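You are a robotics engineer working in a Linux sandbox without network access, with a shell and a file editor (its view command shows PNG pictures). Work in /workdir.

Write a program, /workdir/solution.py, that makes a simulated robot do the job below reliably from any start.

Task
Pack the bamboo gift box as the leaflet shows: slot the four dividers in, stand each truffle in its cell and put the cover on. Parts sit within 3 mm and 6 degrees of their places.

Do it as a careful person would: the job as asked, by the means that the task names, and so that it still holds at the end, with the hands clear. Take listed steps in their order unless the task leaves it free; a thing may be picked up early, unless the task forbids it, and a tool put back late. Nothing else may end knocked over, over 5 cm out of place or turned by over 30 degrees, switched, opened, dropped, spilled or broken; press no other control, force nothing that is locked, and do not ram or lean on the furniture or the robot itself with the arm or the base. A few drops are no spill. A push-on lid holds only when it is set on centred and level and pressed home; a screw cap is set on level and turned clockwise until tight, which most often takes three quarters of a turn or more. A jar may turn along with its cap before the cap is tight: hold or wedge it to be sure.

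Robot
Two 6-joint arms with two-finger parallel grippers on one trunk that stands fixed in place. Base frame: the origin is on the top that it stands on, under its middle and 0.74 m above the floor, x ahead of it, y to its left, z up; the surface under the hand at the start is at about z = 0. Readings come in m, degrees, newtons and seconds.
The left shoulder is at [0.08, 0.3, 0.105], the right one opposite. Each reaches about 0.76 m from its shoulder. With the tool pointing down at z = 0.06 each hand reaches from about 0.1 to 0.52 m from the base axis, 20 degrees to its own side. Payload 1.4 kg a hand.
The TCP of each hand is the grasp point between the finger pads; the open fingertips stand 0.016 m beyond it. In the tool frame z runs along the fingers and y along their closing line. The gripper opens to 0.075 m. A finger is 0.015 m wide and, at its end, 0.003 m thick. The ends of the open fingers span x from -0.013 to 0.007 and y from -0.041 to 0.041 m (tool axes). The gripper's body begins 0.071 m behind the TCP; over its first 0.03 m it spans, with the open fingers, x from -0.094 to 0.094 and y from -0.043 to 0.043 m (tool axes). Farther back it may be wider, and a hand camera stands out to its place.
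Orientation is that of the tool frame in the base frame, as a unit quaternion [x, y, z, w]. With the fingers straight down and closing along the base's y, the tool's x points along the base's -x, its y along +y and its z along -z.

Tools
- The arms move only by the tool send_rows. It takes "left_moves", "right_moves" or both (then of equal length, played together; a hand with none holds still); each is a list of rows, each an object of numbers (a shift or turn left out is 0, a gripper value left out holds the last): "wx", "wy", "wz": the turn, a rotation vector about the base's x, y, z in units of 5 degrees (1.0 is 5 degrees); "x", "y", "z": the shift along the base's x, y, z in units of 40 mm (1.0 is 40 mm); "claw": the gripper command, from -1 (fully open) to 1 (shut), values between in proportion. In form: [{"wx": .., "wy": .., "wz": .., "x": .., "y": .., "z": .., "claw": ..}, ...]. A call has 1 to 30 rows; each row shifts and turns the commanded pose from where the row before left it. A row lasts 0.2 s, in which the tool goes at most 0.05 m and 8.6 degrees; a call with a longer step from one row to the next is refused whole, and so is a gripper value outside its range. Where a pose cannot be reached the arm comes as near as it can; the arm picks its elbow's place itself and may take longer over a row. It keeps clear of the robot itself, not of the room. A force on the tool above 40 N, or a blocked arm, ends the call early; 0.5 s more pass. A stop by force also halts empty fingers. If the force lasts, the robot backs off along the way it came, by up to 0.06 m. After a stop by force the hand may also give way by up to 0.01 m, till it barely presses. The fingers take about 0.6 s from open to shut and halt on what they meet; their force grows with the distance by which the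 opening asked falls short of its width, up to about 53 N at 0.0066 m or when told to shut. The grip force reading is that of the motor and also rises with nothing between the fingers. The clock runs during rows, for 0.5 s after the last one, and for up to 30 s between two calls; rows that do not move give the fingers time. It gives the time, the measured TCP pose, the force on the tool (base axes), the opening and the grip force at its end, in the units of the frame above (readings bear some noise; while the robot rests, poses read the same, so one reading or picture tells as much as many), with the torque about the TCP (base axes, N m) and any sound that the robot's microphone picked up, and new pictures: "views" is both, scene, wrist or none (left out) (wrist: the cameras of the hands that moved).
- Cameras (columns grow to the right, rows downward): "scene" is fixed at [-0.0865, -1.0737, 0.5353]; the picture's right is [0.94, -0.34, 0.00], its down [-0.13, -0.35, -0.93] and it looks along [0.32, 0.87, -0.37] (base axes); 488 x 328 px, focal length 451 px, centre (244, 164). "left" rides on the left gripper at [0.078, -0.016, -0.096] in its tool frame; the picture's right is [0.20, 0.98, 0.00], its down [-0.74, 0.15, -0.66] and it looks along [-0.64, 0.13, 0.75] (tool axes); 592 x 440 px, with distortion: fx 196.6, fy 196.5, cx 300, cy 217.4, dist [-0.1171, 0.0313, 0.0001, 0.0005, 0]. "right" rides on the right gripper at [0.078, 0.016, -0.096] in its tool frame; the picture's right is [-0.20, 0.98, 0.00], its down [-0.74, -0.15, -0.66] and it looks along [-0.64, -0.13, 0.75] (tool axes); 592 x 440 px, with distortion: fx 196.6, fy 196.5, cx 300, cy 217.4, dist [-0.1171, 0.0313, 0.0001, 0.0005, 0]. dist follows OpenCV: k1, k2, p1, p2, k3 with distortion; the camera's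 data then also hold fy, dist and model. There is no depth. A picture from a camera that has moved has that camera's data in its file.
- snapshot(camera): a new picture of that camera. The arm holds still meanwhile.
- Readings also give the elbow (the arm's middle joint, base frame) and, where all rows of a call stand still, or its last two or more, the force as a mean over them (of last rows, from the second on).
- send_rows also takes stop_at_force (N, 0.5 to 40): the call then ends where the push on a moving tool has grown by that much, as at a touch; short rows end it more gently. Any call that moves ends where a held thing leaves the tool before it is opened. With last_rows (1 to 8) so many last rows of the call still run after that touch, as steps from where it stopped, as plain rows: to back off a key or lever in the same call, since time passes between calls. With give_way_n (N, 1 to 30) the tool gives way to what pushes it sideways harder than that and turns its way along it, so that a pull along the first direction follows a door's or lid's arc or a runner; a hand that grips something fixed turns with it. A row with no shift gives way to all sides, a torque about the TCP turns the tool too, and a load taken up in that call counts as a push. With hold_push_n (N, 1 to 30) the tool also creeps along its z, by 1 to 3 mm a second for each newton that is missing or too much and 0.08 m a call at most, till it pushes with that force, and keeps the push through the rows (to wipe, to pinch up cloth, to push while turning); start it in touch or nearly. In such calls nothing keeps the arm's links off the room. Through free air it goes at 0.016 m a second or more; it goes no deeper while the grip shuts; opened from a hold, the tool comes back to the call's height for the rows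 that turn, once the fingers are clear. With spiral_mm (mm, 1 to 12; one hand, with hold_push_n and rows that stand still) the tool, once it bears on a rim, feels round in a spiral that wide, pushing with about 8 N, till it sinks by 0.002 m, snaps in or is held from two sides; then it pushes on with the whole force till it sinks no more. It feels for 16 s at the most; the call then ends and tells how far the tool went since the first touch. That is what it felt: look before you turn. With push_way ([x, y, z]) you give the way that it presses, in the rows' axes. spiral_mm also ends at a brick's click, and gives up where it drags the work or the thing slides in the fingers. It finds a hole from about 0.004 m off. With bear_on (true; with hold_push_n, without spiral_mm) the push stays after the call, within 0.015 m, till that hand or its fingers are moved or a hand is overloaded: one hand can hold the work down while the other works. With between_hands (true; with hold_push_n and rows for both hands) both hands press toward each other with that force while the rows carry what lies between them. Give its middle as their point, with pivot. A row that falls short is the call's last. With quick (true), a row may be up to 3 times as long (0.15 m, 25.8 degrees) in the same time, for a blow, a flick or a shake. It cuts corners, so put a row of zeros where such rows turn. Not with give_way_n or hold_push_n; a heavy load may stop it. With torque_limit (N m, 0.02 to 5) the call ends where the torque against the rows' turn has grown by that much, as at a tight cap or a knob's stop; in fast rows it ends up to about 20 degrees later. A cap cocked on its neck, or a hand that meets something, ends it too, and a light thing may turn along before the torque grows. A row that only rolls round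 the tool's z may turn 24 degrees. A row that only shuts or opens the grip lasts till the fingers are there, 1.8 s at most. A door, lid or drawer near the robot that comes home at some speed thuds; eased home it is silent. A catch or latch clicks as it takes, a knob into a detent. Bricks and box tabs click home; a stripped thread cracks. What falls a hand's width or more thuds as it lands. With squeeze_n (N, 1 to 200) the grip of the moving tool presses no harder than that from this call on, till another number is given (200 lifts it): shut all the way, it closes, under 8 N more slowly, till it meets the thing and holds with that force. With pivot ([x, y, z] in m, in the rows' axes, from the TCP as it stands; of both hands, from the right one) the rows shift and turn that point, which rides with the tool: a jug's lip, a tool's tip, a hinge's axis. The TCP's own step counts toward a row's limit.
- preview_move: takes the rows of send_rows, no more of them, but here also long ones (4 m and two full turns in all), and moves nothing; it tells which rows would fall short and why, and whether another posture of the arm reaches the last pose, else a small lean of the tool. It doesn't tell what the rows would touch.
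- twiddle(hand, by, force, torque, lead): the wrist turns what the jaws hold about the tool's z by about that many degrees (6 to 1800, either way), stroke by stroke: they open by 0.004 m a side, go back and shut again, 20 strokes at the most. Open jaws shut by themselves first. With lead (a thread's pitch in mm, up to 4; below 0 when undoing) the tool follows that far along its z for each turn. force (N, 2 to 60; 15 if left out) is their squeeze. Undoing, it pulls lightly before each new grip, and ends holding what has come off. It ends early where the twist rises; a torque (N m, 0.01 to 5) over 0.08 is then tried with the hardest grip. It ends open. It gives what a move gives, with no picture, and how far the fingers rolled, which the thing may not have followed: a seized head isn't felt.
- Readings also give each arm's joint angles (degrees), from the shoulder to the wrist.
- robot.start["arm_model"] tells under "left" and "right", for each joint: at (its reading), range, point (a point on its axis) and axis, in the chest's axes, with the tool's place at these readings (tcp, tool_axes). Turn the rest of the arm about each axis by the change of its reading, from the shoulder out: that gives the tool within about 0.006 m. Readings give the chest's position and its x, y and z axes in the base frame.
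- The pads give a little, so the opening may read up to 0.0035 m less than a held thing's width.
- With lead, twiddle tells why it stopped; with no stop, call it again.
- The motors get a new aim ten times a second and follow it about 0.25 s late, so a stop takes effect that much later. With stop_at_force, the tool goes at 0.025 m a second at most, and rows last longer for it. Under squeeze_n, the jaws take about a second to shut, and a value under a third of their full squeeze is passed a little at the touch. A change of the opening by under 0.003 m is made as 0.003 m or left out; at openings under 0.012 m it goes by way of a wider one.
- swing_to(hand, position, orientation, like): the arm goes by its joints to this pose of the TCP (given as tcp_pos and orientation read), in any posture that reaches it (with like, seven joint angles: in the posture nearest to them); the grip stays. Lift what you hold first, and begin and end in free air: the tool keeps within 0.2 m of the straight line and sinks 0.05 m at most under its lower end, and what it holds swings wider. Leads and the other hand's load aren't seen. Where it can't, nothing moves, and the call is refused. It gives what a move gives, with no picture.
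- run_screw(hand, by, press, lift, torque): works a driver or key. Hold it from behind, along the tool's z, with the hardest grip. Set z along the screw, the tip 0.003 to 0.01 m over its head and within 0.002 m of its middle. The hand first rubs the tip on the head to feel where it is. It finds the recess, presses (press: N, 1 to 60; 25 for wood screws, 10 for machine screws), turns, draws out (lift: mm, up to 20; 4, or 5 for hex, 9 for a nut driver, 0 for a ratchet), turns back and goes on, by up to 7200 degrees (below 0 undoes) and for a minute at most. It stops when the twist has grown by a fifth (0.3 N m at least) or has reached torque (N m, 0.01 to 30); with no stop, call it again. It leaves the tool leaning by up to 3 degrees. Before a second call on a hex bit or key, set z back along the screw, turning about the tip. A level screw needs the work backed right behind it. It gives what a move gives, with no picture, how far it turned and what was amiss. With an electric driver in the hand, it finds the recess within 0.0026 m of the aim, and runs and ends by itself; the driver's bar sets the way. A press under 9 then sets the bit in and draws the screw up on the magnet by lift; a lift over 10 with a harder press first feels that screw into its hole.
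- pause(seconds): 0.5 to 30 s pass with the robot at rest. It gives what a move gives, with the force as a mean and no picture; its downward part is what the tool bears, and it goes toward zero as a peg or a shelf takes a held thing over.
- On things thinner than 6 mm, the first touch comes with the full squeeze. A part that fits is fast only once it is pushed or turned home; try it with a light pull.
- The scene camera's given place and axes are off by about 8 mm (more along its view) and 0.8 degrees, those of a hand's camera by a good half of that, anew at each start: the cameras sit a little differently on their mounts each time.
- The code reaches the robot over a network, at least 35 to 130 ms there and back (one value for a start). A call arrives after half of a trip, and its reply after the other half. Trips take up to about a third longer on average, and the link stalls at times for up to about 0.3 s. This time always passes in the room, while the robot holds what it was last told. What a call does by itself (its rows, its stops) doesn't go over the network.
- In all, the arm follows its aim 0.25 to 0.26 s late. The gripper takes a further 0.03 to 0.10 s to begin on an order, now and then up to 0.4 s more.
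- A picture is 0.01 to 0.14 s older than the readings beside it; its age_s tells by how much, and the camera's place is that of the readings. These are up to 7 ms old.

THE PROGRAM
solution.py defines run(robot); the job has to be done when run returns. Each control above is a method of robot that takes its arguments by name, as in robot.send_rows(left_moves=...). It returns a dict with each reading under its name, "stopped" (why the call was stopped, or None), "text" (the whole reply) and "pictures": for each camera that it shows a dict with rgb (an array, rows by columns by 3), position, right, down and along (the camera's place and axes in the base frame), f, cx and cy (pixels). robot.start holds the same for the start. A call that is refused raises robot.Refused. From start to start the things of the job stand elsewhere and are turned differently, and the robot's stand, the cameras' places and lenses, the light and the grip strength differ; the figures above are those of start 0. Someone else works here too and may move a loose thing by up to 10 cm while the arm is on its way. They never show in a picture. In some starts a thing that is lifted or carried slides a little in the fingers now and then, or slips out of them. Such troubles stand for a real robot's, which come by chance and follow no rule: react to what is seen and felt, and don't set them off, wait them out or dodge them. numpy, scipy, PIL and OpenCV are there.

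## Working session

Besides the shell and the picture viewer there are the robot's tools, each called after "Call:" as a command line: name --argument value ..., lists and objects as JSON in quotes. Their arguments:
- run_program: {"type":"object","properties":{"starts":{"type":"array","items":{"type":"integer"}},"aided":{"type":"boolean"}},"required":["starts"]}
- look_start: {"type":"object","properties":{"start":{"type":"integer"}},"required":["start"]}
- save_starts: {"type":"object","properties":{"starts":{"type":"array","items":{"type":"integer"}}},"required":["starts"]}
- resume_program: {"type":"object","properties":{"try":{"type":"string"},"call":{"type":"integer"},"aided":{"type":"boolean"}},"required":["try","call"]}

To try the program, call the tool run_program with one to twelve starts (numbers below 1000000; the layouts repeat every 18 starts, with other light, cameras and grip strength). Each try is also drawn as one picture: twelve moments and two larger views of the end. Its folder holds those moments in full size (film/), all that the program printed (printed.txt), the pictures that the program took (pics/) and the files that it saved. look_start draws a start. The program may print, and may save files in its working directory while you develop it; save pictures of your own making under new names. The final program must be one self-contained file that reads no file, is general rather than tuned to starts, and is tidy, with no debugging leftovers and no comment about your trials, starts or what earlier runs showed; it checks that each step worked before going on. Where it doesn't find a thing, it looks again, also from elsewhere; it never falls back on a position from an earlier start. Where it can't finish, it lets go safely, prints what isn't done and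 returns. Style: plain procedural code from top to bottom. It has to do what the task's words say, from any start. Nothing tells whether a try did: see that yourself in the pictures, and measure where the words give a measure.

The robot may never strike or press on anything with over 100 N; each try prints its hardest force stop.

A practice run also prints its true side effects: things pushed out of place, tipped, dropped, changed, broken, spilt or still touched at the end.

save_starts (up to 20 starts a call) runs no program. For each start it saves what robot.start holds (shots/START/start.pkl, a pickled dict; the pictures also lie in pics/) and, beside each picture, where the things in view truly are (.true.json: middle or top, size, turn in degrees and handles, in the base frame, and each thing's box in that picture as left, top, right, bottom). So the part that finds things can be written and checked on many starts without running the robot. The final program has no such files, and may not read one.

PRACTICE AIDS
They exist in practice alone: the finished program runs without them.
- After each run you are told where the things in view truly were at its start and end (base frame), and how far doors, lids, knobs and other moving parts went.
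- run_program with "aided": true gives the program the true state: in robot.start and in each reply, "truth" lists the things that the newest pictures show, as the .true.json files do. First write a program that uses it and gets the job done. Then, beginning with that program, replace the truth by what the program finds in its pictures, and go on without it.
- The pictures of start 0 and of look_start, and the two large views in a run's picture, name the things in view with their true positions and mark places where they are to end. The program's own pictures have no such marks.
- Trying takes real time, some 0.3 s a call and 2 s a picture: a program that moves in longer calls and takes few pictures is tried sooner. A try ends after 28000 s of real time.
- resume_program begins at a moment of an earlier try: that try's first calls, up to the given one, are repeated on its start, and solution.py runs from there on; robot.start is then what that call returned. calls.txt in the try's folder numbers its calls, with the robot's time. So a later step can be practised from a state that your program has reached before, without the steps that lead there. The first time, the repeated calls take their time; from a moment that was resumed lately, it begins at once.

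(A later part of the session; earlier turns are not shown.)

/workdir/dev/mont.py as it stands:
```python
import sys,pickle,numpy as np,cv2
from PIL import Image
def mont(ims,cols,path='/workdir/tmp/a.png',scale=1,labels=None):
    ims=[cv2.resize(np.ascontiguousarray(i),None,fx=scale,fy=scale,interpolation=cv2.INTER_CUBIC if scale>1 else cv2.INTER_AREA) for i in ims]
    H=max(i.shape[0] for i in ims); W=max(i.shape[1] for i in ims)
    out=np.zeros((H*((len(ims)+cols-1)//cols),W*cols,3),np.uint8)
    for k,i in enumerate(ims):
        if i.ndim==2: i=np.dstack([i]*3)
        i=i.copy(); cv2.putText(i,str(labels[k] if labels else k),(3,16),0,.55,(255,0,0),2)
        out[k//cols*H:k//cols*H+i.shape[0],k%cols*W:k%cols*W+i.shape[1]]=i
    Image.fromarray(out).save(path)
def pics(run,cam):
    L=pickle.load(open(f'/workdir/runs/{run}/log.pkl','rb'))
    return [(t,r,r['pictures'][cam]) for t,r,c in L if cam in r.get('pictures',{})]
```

```bash
cd /workdir; ls; ls dev dev/p tmp runs | head -120; wc -l dev/p/*; cat dev/mk dev/dbg.py dev/an.py
```

```text
dev
pics
runs
shots
solution.py
start0
tmp
dev:
aid.py
an.py
build.py
dbg.py
e1.py
e2.py
e3.py
e4.py
e5.py
e6.py
e7.py
e8.py
e9.py
explib.py
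geo.py
kin.py
mk
mock.py
mont.py
p
p_025
plan_test.py
track.py

dev/p:
a_geo.py
b_arm.py
c_pic.py
d_track.py
e_find.py
f_truffle.py
g_go.py
h_plan.py
i_strip.py
j_pack.py
k_cover.py
m_main.py

runs:
002_start4
003_start4
004_start4
005_start12
005_start3
005_start6
006_start3
007_start3
008_start3
009_start22
009_start3
010_start23
011_start2
012_start2
013_start2
013_start3
013_start4
014_start4
015_start4
016_start4
017_start4
018_start4
019_start4
020_start4
021_start4
022_start3
023_start4
024_start0
024_start1
024_start7
025_start0
025_start1
025_start7
025_start8
026_start0
027_start0
028_start3
029_start3

tmp:
a.png
ab.py
b.png
c4.pkl
cf.py
dots.py
dv.py
fb.pkl
fitbox.py
fr.py
fr2.py
gx.py
hs.py
hs2.py
lay.png
lay.py
lst.py
m.png
m0.png
m8.png
mkset.py
o1
o2
obs.pkl
ov.py
pv.py
seq.py
sev.py
sheet.py
sheet_left0.png
sheet_left1.png
sheet_right0.png
sheet_right1.png
sheet_scene0.png
sheet_scene1.png
sj.pkl
sj.py
sj2.py
sj3.py
sp.py
   83 dev/p/a_geo.py
  220 dev/p/b_arm.py
   85 dev/p/c_pic.py
  149 dev/p/d_track.py
  144 dev/p/e_find.py
  268 dev/p/f_truffle.py
  195 dev/p/g_go.py
   54 dev/p/h_plan.py
  136 dev/p/i_strip.py
  242 dev/p/j_pack.py
   93 dev/p/k_cover.py
   52 dev/p/m_main.py
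 1721 total
#!/bin/sh
cd /workdir/dev; python build.py $(ls p | sed 's/.py//' | grep -v '^z' | paste -sd,) "$@"
import pickle, time
np.set_printoptions(precision=1, suppress=True, linewidth=200)
LOG=[]
def show(x):
    x=np.asarray(x); x=untwist(x) if x.ndim==2 else x
    return np.r_[x[:3]*1e3,x[3:]/DEG].round(1)
def keep(tag,hand,picture,**k):
    LOG.append(dict(tag=tag,hand=hand,pic={a:b for a,b in picture.items() if a not in('image','mask')},cam=links(hand)[7],tool=tool_pose(hand),width=ARMS[hand]['width'],truth=WORLD['truth'],angles=ARMS[hand]['angles'].copy(),time=WORLD['reply']['time_s'],call=len(CALLS)-1,world={a:__import__('copy').deepcopy(WORLD.get(a)) for a in('waiting','slotted','filled','loose','taken','leaflet','spread')},**k))
CALLS=[]
class Tap:
    def __init__(s,r): s.r=r; s.start=r.start; s.Refused=r.Refused; WORLD['truth']=r.start.get('truth'); CALLS.append(('start',{},r.start))
    def __getattr__(s,n):
        def f(**k):
            try: a=getattr(s.r,n)(**k)
            except s.r.Refused as e: CALLS.append((n,k,str(e))); raise
            if a.get('truth'): WORLD['truth']=a['truth']
            b=dict(a)
            if 'pictures' in b: b['pictures']={c:dict(p) for c,p in b['pictures'].items()}
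            CALLS.append((n,k,b)); return a
        return f
def save():
    pickle.dump(LOG,open('log.pkl','wb')); pickle.dump(CALLS,open('calls.pkl','wb'))
def truths(name=None):
    for r in (WORLD['truth'],WORLD['robot'].start['truth']):
        a=[t for t in r if name is None or name in t['name']]
        if a: return a
def spy():
    G=globals(); tr,lk,mv=track,look,move
    def track2(picture,guess,blocks,spread):
        r=tr(picture,guess,blocks,spread); OUT.write(f"   track n{len(blocks)} pic{picture.get('id')} sup {r[1]:.2f} innov {show(inv(guess)@r[0])}\n"); return r
    def look2(hand):
        p=lk(hand); p['id']=len(LOG); import sys; keep(sys._getframe(1).f_code.co_name+'<'+sys._getframe(2).f_code.co_name+'<'+sys._getframe(3).f_code.co_name,hand,p,state=WORLD['state'].copy(),eye=ARMS[hand]['eye']); return p
    def move2(hand,goal,*a,**k):
        n=len(CALLS); ok=mv(hand,goal,*a,**k); r=WORLD['reply']; import sys
        OUT.write(f"t{r['time_s']} c{len(CALLS)-1} {sys._getframe(1).f_code.co_name} {hand} x{len(CALLS)-n} to {goal[:3,3]*1e3} miss {show(inv(tool_pose(hand))@goal)} F{r[hand+'_wrist_force']} w{r[hand+'_grip_width']*1e3:.1f} {r['stopped'] or ''} {'OOR' if 'out of reach' in r['text'] else ''}\n"); OUT.flush(); return ok
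    st=see_truffle
    def see2(picture,kind,near,*a,**k):
        r=st(picture,kind,near,*a,**k); import sys; who=sys._getframe(1).f_code.co_name
        if who!='spot_truffles':
            OUT.write(f"   {who} {kind} pic{picture.get('id')} "+(f"{r['middle']*1e3} d{(r['middle']-near)*1e3} tilt {tilt_of(r['axis'])/DEG:.0f} s{r['score']:.2f}" if r else 'None')+'\n')
            LOG[picture['id']].setdefault('seen',[]).append((who,kind,near,r))
        return r
    gr=grip
    def grip2(hand,width,**k):
        gr(hand,width,**k); OUT.write(f"t{WORLD['reply']['time_s']} c{len(CALLS)-1} grip {hand} {width*1e3:.0f} -> {ARMS[hand]['width']*1e3:.1f} force {WORLD['reply'][hand+'_gripper_force']}\n")
    do,sc=dot_off,see_in_cell
    def do2(picture,cell,hang=0):
        r=do(picture,cell,hang); OUT.write(f"   dot_off {cell} hang {hang*1e3:.1f} pic{picture.get('id')} {r*1e3} true {true_off(cell)}\n"); return r
    def sc2(picture,cell):
        r=sc(picture,cell); OUT.write(f"   in_cell {cell} pic{picture.get('id')} off {r[1]*1e3:.1f} {(apply(inv(place_of('box')),r[0]['middle'])-cell_middle(cell))*1e3 if r[0] else None} true {true_off(cell)}\n"); return r
    sr,hs,cb=strip_rise,held_strip,cover_on_box
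    def sr2(picture,seat):
        r=sr(picture,seat); OUT.write(f"   strip_rise pic{picture.get('id')} {r*1e3}\n"); LOG[picture['id']]['seat']=seat; return r
    def hs2(picture,hold):
        r=hs(picture,hold); OUT.write(f"   held_strip pic{picture.get('id')} {show(r@inv(hold))}\n"); return r
    def cb2(hand):
        r=cb(hand); OUT.write(f"   cover_on_box {None if r is None else show(r)}\n"); return r
    G.update(dot_off=do2,see_in_cell=sc2,strip_rise=sr2,held_strip=hs2,cover_on_box=cb2)
    G.update(track=track2,look=look2,move=move2,see_truffle=see2,grip=grip2)
OUT=open('trace.txt','w')
def say(*a): print(*a); print('>>>',*a,file=OUT); OUT.flush()
def tpose(t):
    return shift(*t['centre'],t['yaw']*DEG)
def verdict(): print('done',WORLD['slotted'],len(WORLD['filled']),WORLD.get('cover'),'calls',len(CALLS),'pics',len(LOG),'cpu',round(time.process_time()))
_print=print
def print(*a,**k):
    _print(*a,**k)
    if 'file' not in k: _print('>>>',*a,file=OUT); OUT.flush()
def say(*a): print(*a)

def true_off(cell):
    T=WORLD['truth']
    if not T: return None
    b=[t for t in T if 'gift' in t['name']]; u=[t for t in T if 'truffle' in t['name']]
    if not b or not u: return None
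    yaw=b[0]['yaw']*DEG; yaw=yaw_of(place_of('box'))+wrap(yaw-yaw_of(place_of('box')),np.pi/2)
    B=shift(*b[0]['centre'][:2],0,yaw); d=[apply(inv(B),t['centre'])-cell_middle(cell) for t in u]; k=np.argmin(norm(d,axis=1))
    return f"{d[k]*1e3} tilt {u[k].get('tilt')}"
import sys,pickle,glob; sys.path.insert(0,'/workdir/dev')
from mont import mont
import numpy as np
np.set_printoptions(precision=1, suppress=True, linewidth=200)
for f in sorted(glob.glob('/workdir/dev/p/[a-y]_*.py')): exec(compile(open(f).read(),f,'exec'))
def log(run): return pickle.load(open(glob.glob(f'/workdir/runs/{run}*/log.pkl')[0],'rb'))
def show(x):
    x=np.asarray(x); x=untwist(x) if x.ndim==2 else x
    return np.r_[x[:3]*1e3,x[3:]/DEG].round(1)
def crop(im,uv,r):
    u,v=np.round(uv).astype(int); return cv2.copyMakeBorder(im,200,200,200,200,0)[max(v+200-r,0):v+200+r,max(u+200-r,0):u+200+r]
class Pic(dict):
    def __missing__(s,k):
        if k=='image':
            if len(Pic.live)>20: Pic.live.pop(0).pop('image',None)
            m=s.get('mask'); prepare(s); Pic.live.append(s)
            if m is not None: s['mask']=m
            return s['image']
        if k=='mask': mask_hand(s); return s['mask']
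        raise KeyError(k)
Pic.live=[]
def pad(x): return np.r_[x,np.zeros(SIZE-len(x))]
def load(run):
    """set the library up on a recorded run; returns the log with pictures in the library's form"""
    C=pickle.load(open(glob.glob(f'/workdir/runs/{run}*/calls.pkl')[0],'rb'))
    class R: start=C[0][2]
    set_up(R); L=log(run)
    for e in L:
        if 'pic' in e: e['pic']=Pic(e['pic'],hand=e['hand'],angles=e['angles'],width=e['width']); e['state']=pad(e['state'])
    return L
def masked(p,sc=1):
    im=(255*(p['rgb']/255.)**.7).astype(np.uint8); m=p['mask'].astype(np.uint8); im[m!=cv2.erode(m,np.ones((3,3)))]=(0,255,0); return im
def scatter(x,y,c=None,W=240,H=200,xr=None,yr=None,t=''):
    im=np.full((H,W,3),255,np.uint8); xr=xr or (min(x),max(x)); yr=yr or (min(y),max(y))
    f=lambda a,b:(int((a-xr[0])/(xr[1]-xr[0])*(W-10)+5),int(H-5-(b-yr[0])/(yr[1]-yr[0])*(H-10)))
    cv2.line(im,f(xr[0],0),f(xr[1],0),(150,)*3); cv2.line(im,f(0,yr[0]),f(0,yr[1]),(150,)*3); im[0]=im[:,0]=0
    for i,(a,b) in enumerate(zip(x,y)): k=i/len(x) if c is None else c[i]; cv2.circle(im,f(a,b),2,(int(255*k),0,int(255*(1-k))),-1)
    cv2.putText(im,t+' y%.2f..%.2f'%yr,(30,12),0,.4,(0,0,0)); return im
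```

```bash
cd /workdir/dev/p; cat a_geo* b_arm* c_pic*
```

```text
import cv2
import numpy as np
from scipy.ndimage import gaussian_filter1d, map_coordinates, maximum_filter1d
from scipy.optimize import least_squares
from scipy.spatial.transform import Rotation

inv, norm = np.linalg.inv, np.linalg.norm
HANDS = ("left", "right")
MM, DEG = 0.001, np.pi / 180


class Trouble(Exception):
    """A step that can't be carried through."""


# ---------------------------------------------------------------- poses and cameras

def twist(x):
    """The 4 x 4 pose for a shift and a rotation vector; also for a list of them."""
    x = np.asarray(x, float)
    pose = np.zeros(x.shape[:-1] + (4, 4))
    pose[..., :3, :3] = Rotation.from_rotvec(x[..., 3:]).as_matrix()
    pose[..., :3, 3], pose[..., 3, 3] = x[..., :3], 1
    return pose


def untwist(pose):
    return np.concatenate([pose[..., :3, 3], Rotation.from_matrix(pose[..., :3, :3]).as_rotvec()], -1)


def shift(x=0.0, y=0.0, z=0.0, yaw=0.0):
    return twist([x, y, z, 0, 0, yaw])


def frame(axes, position):
    return twist(np.r_[position, Rotation.from_matrix(np.transpose(axes)).as_rotvec()])


def pointing(position, yaw, lean=0.0):
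    """A tool pose with the fingers down; they lean toward the direction yaw, away from the camera."""
    return shift(*position, yaw) @ twist([0, 0, 0, 0, np.pi - lean, 0])


def apply(pose, points):
    return np.asarray(points) @ pose[:3, :3].T + pose[:3, 3]


def adjoint(pose):
    turn = pose[:3, :3]
    return np.block([[turn, np.cross(pose[:3, 3], turn.T).T], [np.zeros((3, 3)), turn]])


def yaw_of(pose):
    return np.arctan2(pose[1, 0], pose[0, 0])


def wrap(angle, period=2 * np.pi):
    return (angle + period / 2) % period - period / 2


def project(picture, points):
    """Pixels of points that are given in the camera's frame."""
    depth = np.maximum(points[..., 2], MM)
    x, y = points[..., 0] / depth, points[..., 1] / depth
    k1, k2, p1, p2, k3 = picture["dist"]
    r = np.minimum(x * x + y * y, 6)
    gain = 1 + r * (k1 + r * (k2 + r * k3))
    return np.stack([picture["cx"] + picture["f"] * (x * gain + 2 * p1 * x * y + p2 * (r + 2 * x * x)),
                     picture["cy"] + picture["fy"] * (y * gain + 2 * p2 * x * y + p1 * (r + 2 * y * y))], -1)


def rays(picture, pixels):
    """Unit directions through pixels, in the camera's frame."""
    lens = np.array([[picture["f"], 0, picture["cx"]], [0, picture["fy"], picture["cy"]], [0, 0, 1]])
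    flat = cv2.undistortPointsIter(np.reshape(pixels, (-1, 1, 2)).astype(float), lens,
                                   np.array(picture["dist"], float), None, None, (3, 50, 1e-9))[:, 0]
    way = np.c_[flat, np.ones(len(flat))]
    return way / norm(way, axis=1, keepdims=True)


def sample(image, pixels):
    at = np.moveaxis(pixels[..., ::-1], -1, 0)
    return np.stack([map_coordinates(image[..., c], at, order=1, mode="nearest") for c in range(image.shape[2])], -1)
# ---------------------------------------------------------------- arms and their errors
# One Kalman filter holds how each link of each arm truly sits, and where the larger things lie on the table.

JOINTS = [0, 1, 3, 4, 5, 6]
ERRORS = {"left": slice(0, 48), "right": slice(48, 96)}
PLACES = {"box": slice(96, 99), "stand": slice(99, 102), "cover": slice(102, 105), "slate": slice(105, 108)}
SIZE = 108
PLAY = np.r_[[0.6 * MM] * 3, [0.2 * DEG] * 3]
FRICTION = np.array([0.05, 0.1, 0.1, 0.5, 0.3, 0.5]) * DEG
ARMS, WORLD = {}, {}


def tool_reading(reply, hand):
    return twist(np.r_[reply[hand + "_tcp_pos"], Rotation.from_quat(reply[hand + "_orientation"]).as_rotvec()])


def camera_reading(picture):
    return frame([picture["right"], picture["down"], picture["along"]], picture["position"])


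def set_up(robot):
    WORLD.update(robot=robot, state=np.zeros(SIZE), spread=np.eye(SIZE), found=set(), leaflet=leaflet_at(0.42, 0.05, 0),
                 waiting=list(STAND_SLOTS), slotted=0, filled=set(), loose=[], failed=[], taken=None, cover="off")
    for hand in HANDS:
        model, start = robot.start["arm_model"][hand], robot.start
        points = np.add(model["point"], start["chest position"])[JOINTS]
        axes = np.array(model["axis"])[JOINTS]
        mount = inv(tool_reading(start, hand)) @ camera_reading(start["pictures"][hand])
        ARMS[hand] = dict(
            base=points[0], steps=[shift(*step) for step in np.diff(points, axis=0, prepend=0)],
            axes=axes / norm(axes, axis=1, keepdims=True),
            tool=frame(model["tool_axes"], np.add(model["tcp"], start["chest position"]) - points[-1]),
            limits=(np.array(model["range"]) - np.c_[model["at"]])[JOINTS] * DEG,
            mount=mount, eye=mount, angles=np.zeros(6), aim=np.zeros(6), sag=np.zeros(6))
        sigma = np.tile(np.r_[[4 * MM] * 3, [0.02] * 3], (8, 1))
        sigma[0], sigma[3, 4], sigma[5, 5] = np.r_[[12 * MM] * 3, [0.01] * 3], 0.07, 0.05
        sigma[6], sigma[7] = np.r_[[5 * MM] * 3, [0.007] * 3], PLAY
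        WORLD["spread"][ERRORS[hand], ERRORS[hand]] = np.diag(sigma.ravel() ** 2)
    note(robot.start)


def note(reply):
    """Takes over a reply's readings."""
    WORLD["reply"] = reply
    for hand, arm in ARMS.items():
        arm["angles"] = solve(hand, tool_reading(reply, hand), true=False, angles=arm["angles"])[0][0]
        arm["width"], arm["force"] = reply[hand + "_grip_width"], reply[hand + "_gripper_force"]
    return reply


def links(hand, angles=None, true=True):
    """Frames of the six joints, the camera (twice) and the tool: as they truly lie, or as they are read."""
    arm = ARMS[hand]
    angles = arm["angles"] if angles is None else angles
    errors = twist(WORLD["state"][ERRORS[hand]].reshape(8, 6) * true)
    pose, frames = np.tile(np.eye(4), angles.shape[:-1] + (1, 1)), []
    for j in range(6):
        frames.append(pose @ arm["steps"][j] @ errors[j])
        pose = frames[-1] @ twist(angles[..., j, None] * np.r_[0, 0, 0, arm["axes"][j]])
    camera = pose @ arm["tool"] @ arm["mount"] @ errors[6] @ errors[7]
    return frames + [camera, camera, camera @ inv(arm["eye" if true else "mount"])]


def tool_pose(hand):
    return links(hand)[-1]


def solve(hand, goals, true=True, angles=None):
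    """Joint angles for tool poses, and how far each set stays within the joints' ranges (below 0: out of reach)."""
    arm, goals = ARMS[hand], np.reshape(goals, (-1, 4, 4))
    if angles is None:
        angles = np.zeros((len(goals), 6))
        wrist = goals[:, :3, 3] - 0.15 * goals[:, :3, 2] - arm["base"]
        angles[:, 0] = np.arctan2(wrist[:, 1], wrist[:, 0]) * arm["axes"][0, 2]
        angles[:, 5] = wrap(np.arctan2(-goals[:, 0, 1], goals[:, 1, 1]) - angles[:, 0] * arm["axes"][0, 2])
        angles[:, 5] *= arm["axes"][5, 2]
    angles = np.array(angles, ndmin=2)
    for _ in range(30):
        frames = links(hand, angles, true)
        tool = frames[-1]
        miss = np.c_[(goals - tool)[:, :3, 3], untwist(goals @ inv(tool))[:, 3:]]
        if np.abs(miss).max() < 1e-5:
            break
        axes = np.stack([frames[j][:, :3, :3] @ arm["axes"][j] for j in range(6)], 1)
        levers = np.stack([(tool - frames[j])[:, :3, 3] for j in range(6)], 1)
        slope = np.concatenate([np.cross(axes, levers), axes], 2)
        step = np.linalg.solve(slope @ slope.transpose(0, 2, 1) + 1e-5 * np.eye(6), slope @ miss[..., None])[..., 0]
        angles = wrap(angles + step / np.maximum(1, np.abs(step).max(1, keepdims=True) / 0.4))
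    margin = np.minimum(angles - arm["limits"][:, 0], arm["limits"][:, 1] - angles).min(1)
    return angles, np.where(np.abs(miss).max(1) < MM, margin, -1)


def place_of(name):
    x, y, yaw = WORLD["state"][PLACES[name]]
    return shift(x, y, 0, yaw)


def loosen(name, distance, angle):
    """Allows for a thing having been moved."""
    WORLD["spread"][PLACES[name], PLACES[name]] += np.diag([distance, distance, angle]) ** 2


def camera_of(picture):
    return links(picture["hand"], picture["angles"])[7]


def expect(picture, name):
    """A thing's pose as the picture should show it, and how that depends on the filter's state."""
    frames, place = links(picture["hand"], picture["angles"]), place_of(name)
    slope = np.zeros((6, SIZE))
    slope[:, ERRORS[picture["hand"]]] = np.hstack([-adjoint(inv(place) @ link) for link in frames[:8]])
    slope[:, PLACES[name]] = adjoint(shift(yaw=-yaw_of(place)))[:, [0, 1, 5]]
    return inv(frames[7]) @ place, slope


def renew_play(hand):
    """The last of an arm's errors is the play of its joints, which is new after each move."""
    play = slice(ERRORS[hand].stop - 6, ERRORS[hand].stop)
    WORLD["state"][play] = WORLD["spread"][play] = WORLD["spread"][:, play] = 0
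    WORLD["spread"][play, play] = np.diag(PLAY ** 2)


def learn(picture, name, seen, weight):
    """Corrects the filter by a thing's pose as a picture shows it."""
    before, spread = WORLD["state"], WORLD["spread"]
    noise = inv(weight + np.eye(6))
    for _ in range(3):
        expected, slope = expect(picture, name)
        gain = spread @ slope.T @ inv(slope @ spread @ slope.T + noise)
        WORLD["state"] = before + gain @ (untwist(inv(expected) @ seen) + slope @ (WORLD["state"] - before))
    keep = np.eye(SIZE) - gain @ slope
    WORLD["spread"] = keep @ spread @ keep.T + gain @ noise @ gain.T


# ---------------------------------------------------------------- moving

def bearing_of(hand, point):
    x, y = point[:2] - ARMS[hand]["base"][:2]
    return np.arctan2(y, x)


def eased(hand, goal):
    """The pose, leaned outward as far as the arm needs in order to reach it."""
    bearing = bearing_of(hand, goal[:3, 3])
    leans = np.outer(np.arange(0, 50, 3) * DEG, [0, 0, 0, np.sin(bearing), -np.cos(bearing), 0])
    goals = shift(*goal[:3, 3]) @ twist(leans) @ shift(*-goal[:3, 3]) @ goal
    return goals[np.argmax(solve(hand, goals)[1] > 3 * DEG)]


def way_to(hand, start, end, stride):
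    """Tool poses from one posture to another, as they are read; the way curves round the arm's base."""
    poses, base = links(hand, np.linspace(start, end, 41), true=False)[-1], ARMS[hand]["base"]
    x, y, z = (poses[[0, -1], :3, 3] - base).T
    radius, bearing, height = np.linspace(*np.c_[np.hypot(x, y), np.arctan2(y, x), z], 41).T
    places = base + np.c_[radius * np.cos(bearing), radius * np.sin(bearing), height]
    steps = np.c_[norm(np.diff(places, axis=0), axis=1) / stride,
                  norm(untwist(poses[1:] @ inv(poses[:-1]))[:, 3:], axis=1) / (6 * DEG)]
    shares = np.linspace(0, 1, int(40 * steps.max()) + 2)[1:]
    poses = links(hand, start + np.outer(shares, end - start), true=False)[-1]
    poses[:, :3, 3] = np.transpose([np.interp(shares * 40, np.arange(41), column) for column in places.T])
    return poses


def rows_along(poses):
    steps = np.c_[np.diff(poses[:, :3, 3], axis=0) / (40 * MM), untwist(poses[1:] @ inv(poses[:-1]))[:, 3:] / (5 * DEG)]
    return [dict(zip(("x", "y", "z", "wx", "wy", "wz"), map(float, step))) for step in steps]


def send(hand, rows, **options):
    for first in range(0, len(rows), 30):
        reply = note(WORLD["robot"].send_rows(**{hand + "_moves": rows[first:first + 30]}, **options))
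        if reply["stopped"]:
            break
    return reply


def presses(hand):
    return WORLD["reply"][hand + "_wrist_force"][2] > 11


def step_to(hand, goal, stride):
    """One pass toward a true tool pose. Each joint is led on by as much as its friction holds it back."""
    arm = ARMS[hand]
    (end,), (margin,) = solve(hand, goal)
    if margin < 0:
        raise Trouble("a pose is out of the %s arm's reach" % hand)
    lead = arm["sag"] + FRICTION * np.tanh((end - arm["angles"]) / (0.2 * DEG))
    poses = way_to(hand, arm["angles"] + lead, end + lead, stride)
    aim = links(hand, arm["aim"], true=False)[-1]
    if norm(arm["aim"] - arm["angles"] - lead) > 2.2 * DEG:
        poses = np.concatenate([way_to(hand, arm["aim"], arm["angles"] + lead, 20 * MM), poses])
    reply = send(hand, rows_along(np.concatenate([[aim], poses])) + [{"x": 0.0}])
    if reply["stopped"] or "out of reach" in reply["text"]:
        arm["aim"] = arm["angles"] + arm["sag"]
    else:
        arm["aim"] = end + lead
        if not presses(hand):
            arm["sag"] = arm["sag"] + 0.5 * np.clip(end - arm["angles"], -0.5 * DEG, 0.5 * DEG)
    return reply


def off_by(hand, goal):
    """How far the tool is from a pose; a turn counts about as much as it moves the end of a divider."""
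    miss = untwist(inv(tool_pose(hand)) @ goal)
    return max(norm(miss[:2]), abs(miss[2]) / 1.5, 0.06 * norm(miss[3:]))


def move(hand, goal, within=1.0, stride=35 * MM):
    """Moves to a true tool pose, and corrects up to four times till the tool is that near it. False if it is stopped."""
    for _ in range(5):
        stopped = step_to(hand, goal, stride)["stopped"]
        if stopped and "left the tool" not in stopped:
            return False
        if not stopped and (off_by(hand, goal) < within or presses(hand)):
            break
    return True


def grip(hand, width, **options):
    send(hand, [{"claw": float(1 - width / (37.5 * MM))}], **options)
# ---------------------------------------------------------------- pictures

# Corners of a finger (y from its pad outward) and of the gripper's body, in the tool's frame.
FINGER = np.array([(x, y, z) for xs, thick, z in (((-7, 6), 3, 16), ((-22, 6), 8, 1), ((-45, 6), 17, -24),
                                                   ((-65, 6), 29, -46), ((-65, 6), 29, -70))
                   for x in xs for y in (0, thick)]) * MM
BODY = np.array([(x, y, z) for x in (-60, 7) for y in (-50, 50) for z in (-61, -90)]) * MM
FINGERTIPS = np.array([[6, -39, 16], [6, 39, 16]]) * MM


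def fingers(width, corners=FINGER):
    return [(corners + [0, width / 2, 0]) * [1, side, 1] for side in (-1, 1)]


def look(hand):
    """A picture from the hand's camera, with the posture it was taken in; "image" is in units of the table's colour."""
    picture, arm = dict(WORLD["robot"].snapshot(camera=hand)["pictures"][hand]), ARMS[hand]
    arm["angles"] = solve(hand, camera_reading(picture) @ inv(arm["mount"]), False, arm["angles"])[0][0]
    renew_play(hand)
    picture.update(hand=hand, angles=arm["angles"], width=arm["width"])
    return prepare(picture)


def prepare(picture):
    some = picture["rgb"][:220:3, ::3].reshape(-1, 3) + 1.0
    warmth = np.log(some[:, 0] / some[:, 2])
    table = (some.min(1) > 80) & (some.max(1) < 252) & (np.abs(warmth - 0.17) < 0.22)
    picture["image"] = (picture["rgb"] / np.median(some[table] if table.sum() > 50 else some, 0)).astype(np.float32)
    mask_hand(picture)
    return picture


def mask_hand(picture):
    """Marks the pixels that the hand itself fills."""
    mask, to_camera = np.zeros(picture["rgb"].shape[:2], np.uint8), inv(ARMS[picture["hand"]]["eye"])
    for part in fingers(picture["width"]) + [BODY]:
        for first in range(0, len(part) - 4, 4) if len(part) > 8 else (0,):
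            corners = project(picture, apply(to_camera, part[first:first + 8]))
            cv2.fillConvexPoly(mask, cv2.convexHull(corners.round().astype(np.int32)), 1)
    mask[330:] = 1
    picture["mask"] = cv2.dilate(mask, np.ones((7, 7))) > 0


def find_fingertips(pictures):
    """Measures where the camera sits on the hand, from the open fingertips, which are dark in all its pictures."""
    arm, picture = ARMS[pictures[0]["hand"]], pictures[0]
    grey = np.percentile([one["rgb"].mean(2) for one in pictures], 75, axis=0).astype(np.float32)
    tips = []
    for u, v in project(picture, apply(inv(arm["mount"]), FINGERTIPS)).astype(int):
        patch = cv2.resize(grey[v - 28:v + 36, u - 26:u + 26], None, fx=6, fy=6, interpolation=cv2.INTER_CUBIC)
        labels = cv2.connectedComponents((patch < np.percentile(patch, (3, 70)).mean()).astype(np.uint8))[1]
        rows, columns = np.nonzero(labels == np.bincount(labels[-1], labels[-1] > 0).argmax())
        tips.append([(columns[rows < rows.min() + 9].mean() - 2.5) / 6 + u - 26, (rows.min() - 3) / 6 + v - 28])
    offset = least_squares(lambda x: (project(picture, apply(inv(shift(*x) @ arm["mount"]), FINGERTIPS)) - tips).ravel(),
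                           np.zeros(3)).x
    arm["eye"] = shift(*offset) @ arm["mount"]
    for one in pictures:
        mask_hand(one)


def in_view(picture, points):
    """Pixels of points in the camera's frame, and whether each lies in the picture and clear of the hand."""
    pixels, size = project(picture, points), np.array(picture["mask"].shape[::-1])
    good = (points[..., 2] > 0.03) & (norm(points[..., :2], axis=-1) < 2 * points[..., 2])
    good &= (np.abs(pixels - size / 2) < size / 2 - 3).all(-1)
    good[good] = ~picture["mask"][pixels[good][:, 1].astype(int), pixels[good][:, 0].astype(int)]
    return pixels, good


def from_above(picture, camera, height, middle, half, cell):
    """The picture laid flat at that height: colours, what is in view, and the cells' places (rows along y)."""
    steps = np.arange(-round(half / cell), round(half / cell) + 1) * cell
    places = np.stack([*np.meshgrid(middle[0] + steps, middle[1] + steps), np.full((len(steps),) * 2, height)], -1)
    pixels, good = in_view(picture, apply(inv(camera), places))
    return cv2.remap(picture["image"], pixels.astype(np.float32), None, cv2.INTER_LINEAR), good, places


def hues(colours):
    """How much warmer than the table colours are (red over blue), and how much redder (red over green)."""
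    logs = np.log(np.maximum(colours, 0) + 0.03)
    return logs[..., 0] - logs[..., 2], logs[..., 0] - logs[..., 1]


def ramp(value, low, high):
    return np.clip((value - low) / (high - low), 0, 1)
```

```bash
cd /workdir/dev/p; cat d_track* e_find*
```

```text
# ---------------------------------------------------------------- seeing things with straight edges
# Such a thing is a list of blocks (low corner, high corner, material); its pose is fitted to the edges in a picture.

TABLE, WOOD, STRIP, GOLD, SLOT, STONE, OTHER = range(7)
SHADES = np.array([[1, 1, 1], [1, 1, 1], [0.95, 0.7, 0.5], [0.5, 0.32, 0.18], [1.15, 1.08, 0.95], [0.66, 0.59, 0.44],
                   [0.72, 0.56, 0.2], [0.6, 0.46, 0.15], [0.35, 0.22, 0.12], [0.35, 0.22, 0.12],
                   [0.55, 0.62, 0.74], [0.25, 0.28, 0.33], [0, 0, 0], [0, 0, 0]])
FLOOR, RIM, PITCH = 8 * MM, 26 * MM, 49 * MM
STRIP_HALF, STRIP_HEIGHT = 75.5 * MM, 18 * MM
STAND_SLOTS, STAND_TOP = np.array([-54, -18, 18, 54]) * MM, 30 * MM
COVER_TOP, SLATE_TOP, SLATE_HALF = 40 * MM, 6 * MM, 95 * MM


def block(x, y, z, material):
    """Ranges are in mm."""
    return np.r_[np.transpose([x, y, z]).ravel() * MM, material]


def turned(blocks, quarters):
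    """The blocks, turned about z by each of these numbers of quarter turns."""
    result = []
    for turn in (shift(yaw=q * np.pi / 2).round() for q in quarters):
        for one in blocks:
            corners = apply(turn, one[:6].reshape(2, 3))
            result.append(np.r_[corners.min(0), corners.max(0), one[6]])
    return result


def strip_block(y, bottom):
    return block((-75, 75), (y / MM - 1.5, y / MM + 1.5), (bottom / MM, bottom / MM + 18.02), STRIP)


BOX = [block((-88, 88), (-88, 88), (0, 8), WOOD)] + turned(
    [block((72, 80), (-80, 80), (8, 26), WOOD)]
    + [block((71.99, 76), (y - 3.8, y + 3.8), (24, 26.01), SLOT) for y in (-24.5, 24.5)], range(4))
STAND = turned([block((43, 57), (-68, 68), (0, 19), WOOD)], (0, 2)) + [block((-43, 43), (-6, 6), (0, 6), WOOD)]
COVER = turned([block((79.4, 84), (-84, 84), (37.2, 40), GOLD)], range(4))
SLATE = [block((-95, 95), (-95, 95), (0, 6), STONE)]


def cast(blocks, eye, ways):
    """What rays meet: the face's row in SHADES, and its distance."""
    ways = np.where(np.abs(ways) < 1e-9, 1e-9, ways)[:, None]
    one, other = (blocks[:, :3] - eye) / ways, (blocks[:, 3:6] - eye) / ways
    near = np.minimum(one, other)
    distance = near.max(2)
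    distance[(distance > np.maximum(one, other).min(2)) | (distance < 0)] = 9
    first = np.arange(len(ways)), distance.argmin(1)
    face = 2 * blocks[first[1], 6].astype(int) + (near[first].argmax(1) < 2)
    return np.where(distance[first] < 9, face, TABLE), distance[first]


def outline(blocks, gap=4 * MM):
    """Points along all edges of the blocks, and the edges' directions."""
    points, ways = [], []
    for one in blocks[blocks[:, 6] != OTHER]:
        for axis in range(3):
            count, u, v = round((one[axis + 3] - one[axis]) / gap), (axis + 1) % 3, (axis + 2) % 3
            for i, j in ((0, 0), (0, 3), (3, 0), (3, 3)):
                edge = np.zeros((count, 3))
                edge[:, axis] = np.interp(np.arange(count) + 0.5, (0, count), one[[axis, axis + 3]])
                edge[:, u], edge[:, v] = one[u + i], one[v + j]
                points.append(edge)
                ways.append(np.tile(np.eye(3)[axis], (count, 1)))
    return np.vstack(points), np.vstack(ways)


def tones(colours):
    """Brightness and warmth."""
    return np.stack([colours.mean(-1), 2 * (colours[..., 0] - colours[..., 2])], -1)


def visible_edges(picture, pose, blocks, edges):
    """The edge points that should show, with their pixels, normals and the step in tone across them."""
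    pixels, good = in_view(picture, apply(pose, edges[0]))
    points, ways, pixels = edges[0][good], edges[1][good], pixels[good]
    if not len(points):
        return points, pixels, pixels, pixels
    along = project(picture, apply(pose, points + ways * 1e-4)) - pixels
    length = norm(along, axis=1)
    normals, eye = along[:, ::-1] * [-1, 1] / length[:, None], inv(pose)[:3, 3]
    faces, distances = np.array([cast(blocks, eye, rays(picture, pixels + normals * side) @ pose[:3, :3])
                                 for side in (-1.6, -0.1, 0.1, 1.6)]).transpose(1, 0, 2)
    faces = faces.astype(int)
    steps = tones(SHADES[faces[2]]) - tones(SHADES[faces[1]])
    good = (norm(steps, axis=1) > 0.1) & (distances[1:3].min(0) > norm(points - eye, axis=1) - 2 * MM)
    good &= (length > 0.04) & (faces[0] == faces[1]) & (faces[2] == faces[3]) & (faces.max(0) < 2 * OTHER)
    return points[good], pixels[good], normals[good], steps[good]


def edge_slopes(picture, pose, points, normals):
    """How far edge points move along their normals for a twist of the pose."""
    pixels = project(picture, apply(pose, points))
    return np.stack([((project(picture, apply(pose @ nudge, points)) - pixels) * normals).sum(1) * 1e5
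                     for nudge in twist(np.eye(6) * 1e-5)], 1)


def edge_profiles(picture, pixels, normals, steps, offsets):
    """Along each normal: the strength of the expected step, and how much it looks like that step (0 to 1)."""
    across = pixels[:, None] + normals[:, None] * offsets[:, None]
    along = (normals[:, ::-1] * [1, -1])[:, None]
    tone = tones(np.mean([sample(picture["image"], across + along * k) for k in (-1, 0, 1)], 0))
    spacing, size = offsets[1] - offsets[0], norm(steps, axis=1)[:, None]
    change = gaussian_filter1d(tone, 0.6 / spacing, axis=1, order=1) / spacing
    strength = (change * steps[:, None]).sum(2) / size
    alike = np.clip((strength / (norm(change, axis=2) + 1e-6) - 0.5) / 0.3, 0, 1)
    return strength, alike * np.clip(strength / (tone[..., 0] + 0.15) / (0.12 * size), 0, 1)


def track(picture, guess, blocks, spread):
    """A thing's pose in the camera's frame near a guess, the share of its edges that fit, and the pose's weight."""
    blocks, pose, prior = np.array(blocks), guess, inv(spread)
    edges, chance = outline(blocks), np.random.default_rng(0)
    for scale in (1, 0.4, 0.15):
        points, pixels, normals, steps = visible_edges(picture, pose, blocks, edges)
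        if len(points) < 20:
            return pose, 0, np.zeros((6, 6))
        slopes, root = edge_slopes(picture, pose, points, normals), np.linalg.cholesky(spread) * scale
        reach = np.clip(2.5 * np.percentile(norm(slopes @ root, axis=1), 90), 4, 40).round()
        fits = edge_profiles(picture, pixels, normals, steps, np.arange(-reach, reach + 0.1, 0.5))[1]
        fits[:, [0, -1]] = 0
        so_far, middle, rows = untwist(inv(guess) @ pose), np.zeros(6), np.arange(len(points))
        for _ in range(7):
            blur = np.median(norm(slopes @ root, axis=1))
            soft = gaussian_filter1d(maximum_filter1d(fits, int(blur * 0.6) * 2 + 1, axis=1), 1 + blur * 0.4, axis=1)
            tries = middle + chance.standard_normal((1200, 6)) @ root.T
            scores = soft[rows, np.clip((tries @ slopes.T + reach) * 2 + 0.5, 0, 4 * reach).astype(int)].mean(1)
            best = tries[np.argsort(0.003 * ((tries + so_far) @ prior * (tries + so_far)).sum(1) - scores)[:40]]
            middle, root = best.mean(0), np.linalg.cholesky(1.3 * np.cov(best.T) + spread * (scale / 100) ** 2)
        pose = pose @ twist(middle)
    offsets = np.arange(-4, 4.1, 0.25)
    for _ in range(3):
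        points, pixels, normals, steps = visible_edges(picture, pose, blocks, edges)
        if len(points) < 20:
            return pose, 0, np.zeros((6, 6))
        strength, fits = edge_profiles(picture, pixels, normals, steps, offsets)
        peaks = (strength >= np.roll(strength, 1, 1)) & (strength >= np.roll(strength, -1, 1)) & (abs(offsets) < 2.6)
        scores, rows = peaks * strength * fits * np.exp(-offsets ** 2 / 6), np.arange(len(points))
        at = np.clip(scores.argmax(1), 1, len(offsets) - 2)
        low, top, high = (strength[rows, at + k] for k in (-1, 0, 1))
        quality = fits[rows, at] * (scores[rows, at] > 0)
        found = (offsets[at] + 0.125 * (low - high) / np.minimum(low - 2 * top + high, -1e-9)) * (quality > 0)
        slopes, so_far, step = edge_slopes(picture, pose, points, normals), untwist(inv(guess) @ pose), np.zeros(6)
        for _ in range(8):
            left = found - slopes @ step
            weighted = slopes.T * quality / (1 + (left / 0.6) ** 2) ** 2 / 1.5 ** 2
            step = np.linalg.solve(weighted @ slopes + prior, weighted @ found - prior @ so_far)
        pose = pose @ twist(step)
    return pose, np.mean((quality > 0.4) & (np.abs(left) < 1)), weighted @ slopes
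# ---------------------------------------------------------------- finding box, stand, cover, slate and leaflet

CELL = 3 * MM


def solids(name):
    """A thing's blocks, with all that stands in it by now."""
    if name in ("cover", "slate"):
        return COVER if name == "cover" else SLATE
    if name == "stand":
        return STAND + [strip_block(y, STAND_TOP - STRIP_HEIGHT) for y in WORLD["waiting"]]
    strips = [turned([strip_block((k % 2 - 0.5) * PITCH, FLOOR)], [k // 2])[0] for k in range(WORLD["slotted"])]
    places = [np.array(cell)[:, None] * PITCH / MM + (-12, 12) for cell in WORLD["filled"]]
    return BOX + strips + [block(x, y, (8, 34), OTHER) for x, y in places]


def evidence(name, colours):
    """From -1 to 1: how much colours look like that thing's."""
    warm, red = hues(colours)
    bright = colours.mean(-1)
    if name == "cover":
        return 2 * ramp(warm - 1.6 * red, 0.05, 0.3) * ramp(warm, 0.15, 0.4) * (bright > 0.12) - 1
    if name == "slate":
        return 2 * ramp(-warm, 0.1, 0.18) * ramp(bright, 1, 0.85) - 1
    if name == "leaflet":
        return 2 * ramp(-warm, 0.04, 0.12) * ramp(bright, 0.7, 0.9) - 1
    return 2 * ramp(red, 0.1, 0.2) * ramp(warm, 0.2, 0.4) * (bright > 0.12) - 1


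def template(name, yaw):
    """Weights for the evidence round a thing's middle (the leaflet: the middle of its foot), seen from above."""
    steps = np.arange(-85, 86) * CELL if name == "leaflet" else np.arange(-50, 51) * CELL
    x, y = (apply(shift(yaw=-yaw), np.stack(np.meshgrid(steps, steps, 0), -1))[:, :, 0, :2] / MM).transpose(2, 0, 1)
    side = np.maximum(abs(x), abs(y))
    if name == "box":
        inside, outside = side < 86, (side > 94) & (side < 112)
    elif name == "slate":
        inside, outside = side < 92, (side > 100) & (side < 125)
    elif name == "cover":
        inside, outside = abs(side - 82) < 4, abs(abs(side - 82) - 14) < 4
    elif name == "stand":
        inside = (abs(abs(x) - 50) < 7) & (abs(y) < 68) | (abs(x) < 50) & (abs(y) < 4)
        outside = (abs(abs(abs(x) - 50) - 22) < 9) & (abs(y) < 68) & (abs(y) > 12) | (abs(x) < 60) & (abs(abs(y) - 84) < 8)
    else:
        inside = (x > 0) & (x < 15) & (abs(y) < 210)
        outside = (x < 0) & (x > -20) & (abs(y) < 240) | (x > 0) & (x < 15) & (abs(abs(y) - 228) < 14)
    return (inside / inside.sum() - outside / outside.sum()).astype(np.float32) / 2


def search(name, pictures):
    """The likeliest places (score, x, y, yaw) of a thing in pictures."""
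    height = {"box": 17 * MM, "stand": 15 * MM, "cover": COVER_TOP, "slate": SLATE_TOP, "leaflet": 0}[name]
    total = count = 0
    for picture in pictures:
        camera = camera_of(picture)
        colours, good, places = from_above(picture, camera, height, (0.35, 0), 0.66, CELL)
        weight = good / norm(places - camera[:3, 3], axis=-1) ** 4
        total, count = total + weight * evidence(name, colours), count + weight
    seen = (total / (count + 10)).astype(np.float32)
    yaws = {"stand": np.arange(0, 180, 5), "leaflet": np.arange(-45, 46, 2)}.get(name, np.arange(0, 90, 4)) * DEG
    scores = np.array([cv2.filter2D(seen, -1, template(name, yaw), borderType=cv2.BORDER_CONSTANT) for yaw in yaws])
    best, found = scores.max(0), []
    for _ in range(3):
        at = np.unravel_index(best.argmax(), best.shape)
        found.append((best[at], *places[at][:2], yaws[scores[:, at[0], at[1]].argmax()]))
        best[norm(places - places[at], axis=-1) < 0.03] = -1
    return found


def sight(picture, name, spread=None):
    """Fits a thing near where it is expected; if it is there, the filter learns from that."""
    guess, slope = expect(picture, name)
    expected = slope @ WORLD["spread"] @ slope.T
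    seen, support, weight = track(picture, guess, solids(name), 2 * expected if spread is None else spread(guess, expected))
    if support < (0.3 if name == "box" and WORLD["cover"] == "on" else 0.5):
        return False
    surprise = untwist(inv(guess) @ seen)
    if surprise @ inv(expected + inv(weight + np.eye(6))) @ surprise > 25:
        loosen(name, 20 * MM, 10 * DEG)
    learn(picture, name, seen, weight)
    return True


def spread_after_search(guess, expected):
    """A search fixes the thing's turn and the line of sight to it."""
    way = inv(guess)[:3, 3] / norm(guess[:3, 3])
    known = np.diag([0, 0, 0, 0, 0, (4 * DEG) ** -2])
    known[:3, :3] = (np.eye(3) - np.outer(way, way)) / (7 * MM) ** 2
    return inv(inv(2 * expected) + known)


def discover(pictures, name):
    """Looks for a thing anywhere in these pictures."""
    state, spread, where = WORLD["state"], WORLD["spread"], PLACES[name]
    candidates = [(*found, k) for k, one in enumerate(pictures) for found in search(name, [one])]
    for score, x, y, yaw, k in sorted(candidates, reverse=True)[:4]:
        WORLD["state"], WORLD["spread"] = state.copy(), spread.copy()
        WORLD["state"][where] = x, y, state[where][2] + wrap(yaw - state[where][2], np.pi / (1 if name == "stand" else 2))
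        WORLD["spread"][where] = WORLD["spread"][:, where] = 0
        loosen(name, 0.1, 0.5)
        if score > 0.12 and sight(pictures[k], name, spread_after_search):
            WORLD["found"].add(name)
            return True
    WORLD["state"], WORLD["spread"] = state, spread
    return False


def shown(picture, name):
    """The share of a thing that should be in the picture and near enough."""
    points = apply(expect(picture, name)[0], outline(np.array(solids(name)), 20 * MM)[0])
    return np.mean(in_view(picture, points)[1] & (norm(points, axis=1) < 0.42))


def study(pictures, name):
    """Learns a thing's place, and the arm's errors, from all pictures that show it."""
    pictures = sorted(pictures, key=lambda one: -shown(one, name))
    if not (name in WORLD["found"] and sight(pictures[0], name)) and not discover(pictures, name):
        return False
    for picture in sorted(pictures, key=lambda one: -shown(one, name))[1:]:
        if shown(picture, name) > 0.45:
            renew_play(picture["hand"])
            sight(picture, name)
    return True


def look_about(hand):
    """A picture; where it shows the box or the slate, the arm's errors are learnt anew from them."""
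    picture = look(hand)
    for name in ("box", "slate"):
        if name in WORLD["found"] and shown(picture, name) > 0.35:
            loosen(name, 0.3 * MM, 0.1 * DEG)
            sight(picture, name)
    return picture


def leaflet_at(x, y, yaw):
    """The leaflet leans back; its z runs up the sheet from the middle of its foot."""
    return shift(x, y, 0, yaw) @ twist([0, 0, 0, 0, 25 * DEG, 0])


def behind_leaflet(eye, points):
    eye, points = apply(inv(WORLD["leaflet"]), eye), apply(inv(WORLD["leaflet"]), points)
    crossing = eye + (points - eye) * np.clip(eye[0] / (eye[0] - points[..., :1] + 1e-9), 0, 1)
    return (points[..., 0] > -8 * MM) & (np.abs(crossing[..., 1]) < 0.225)
```

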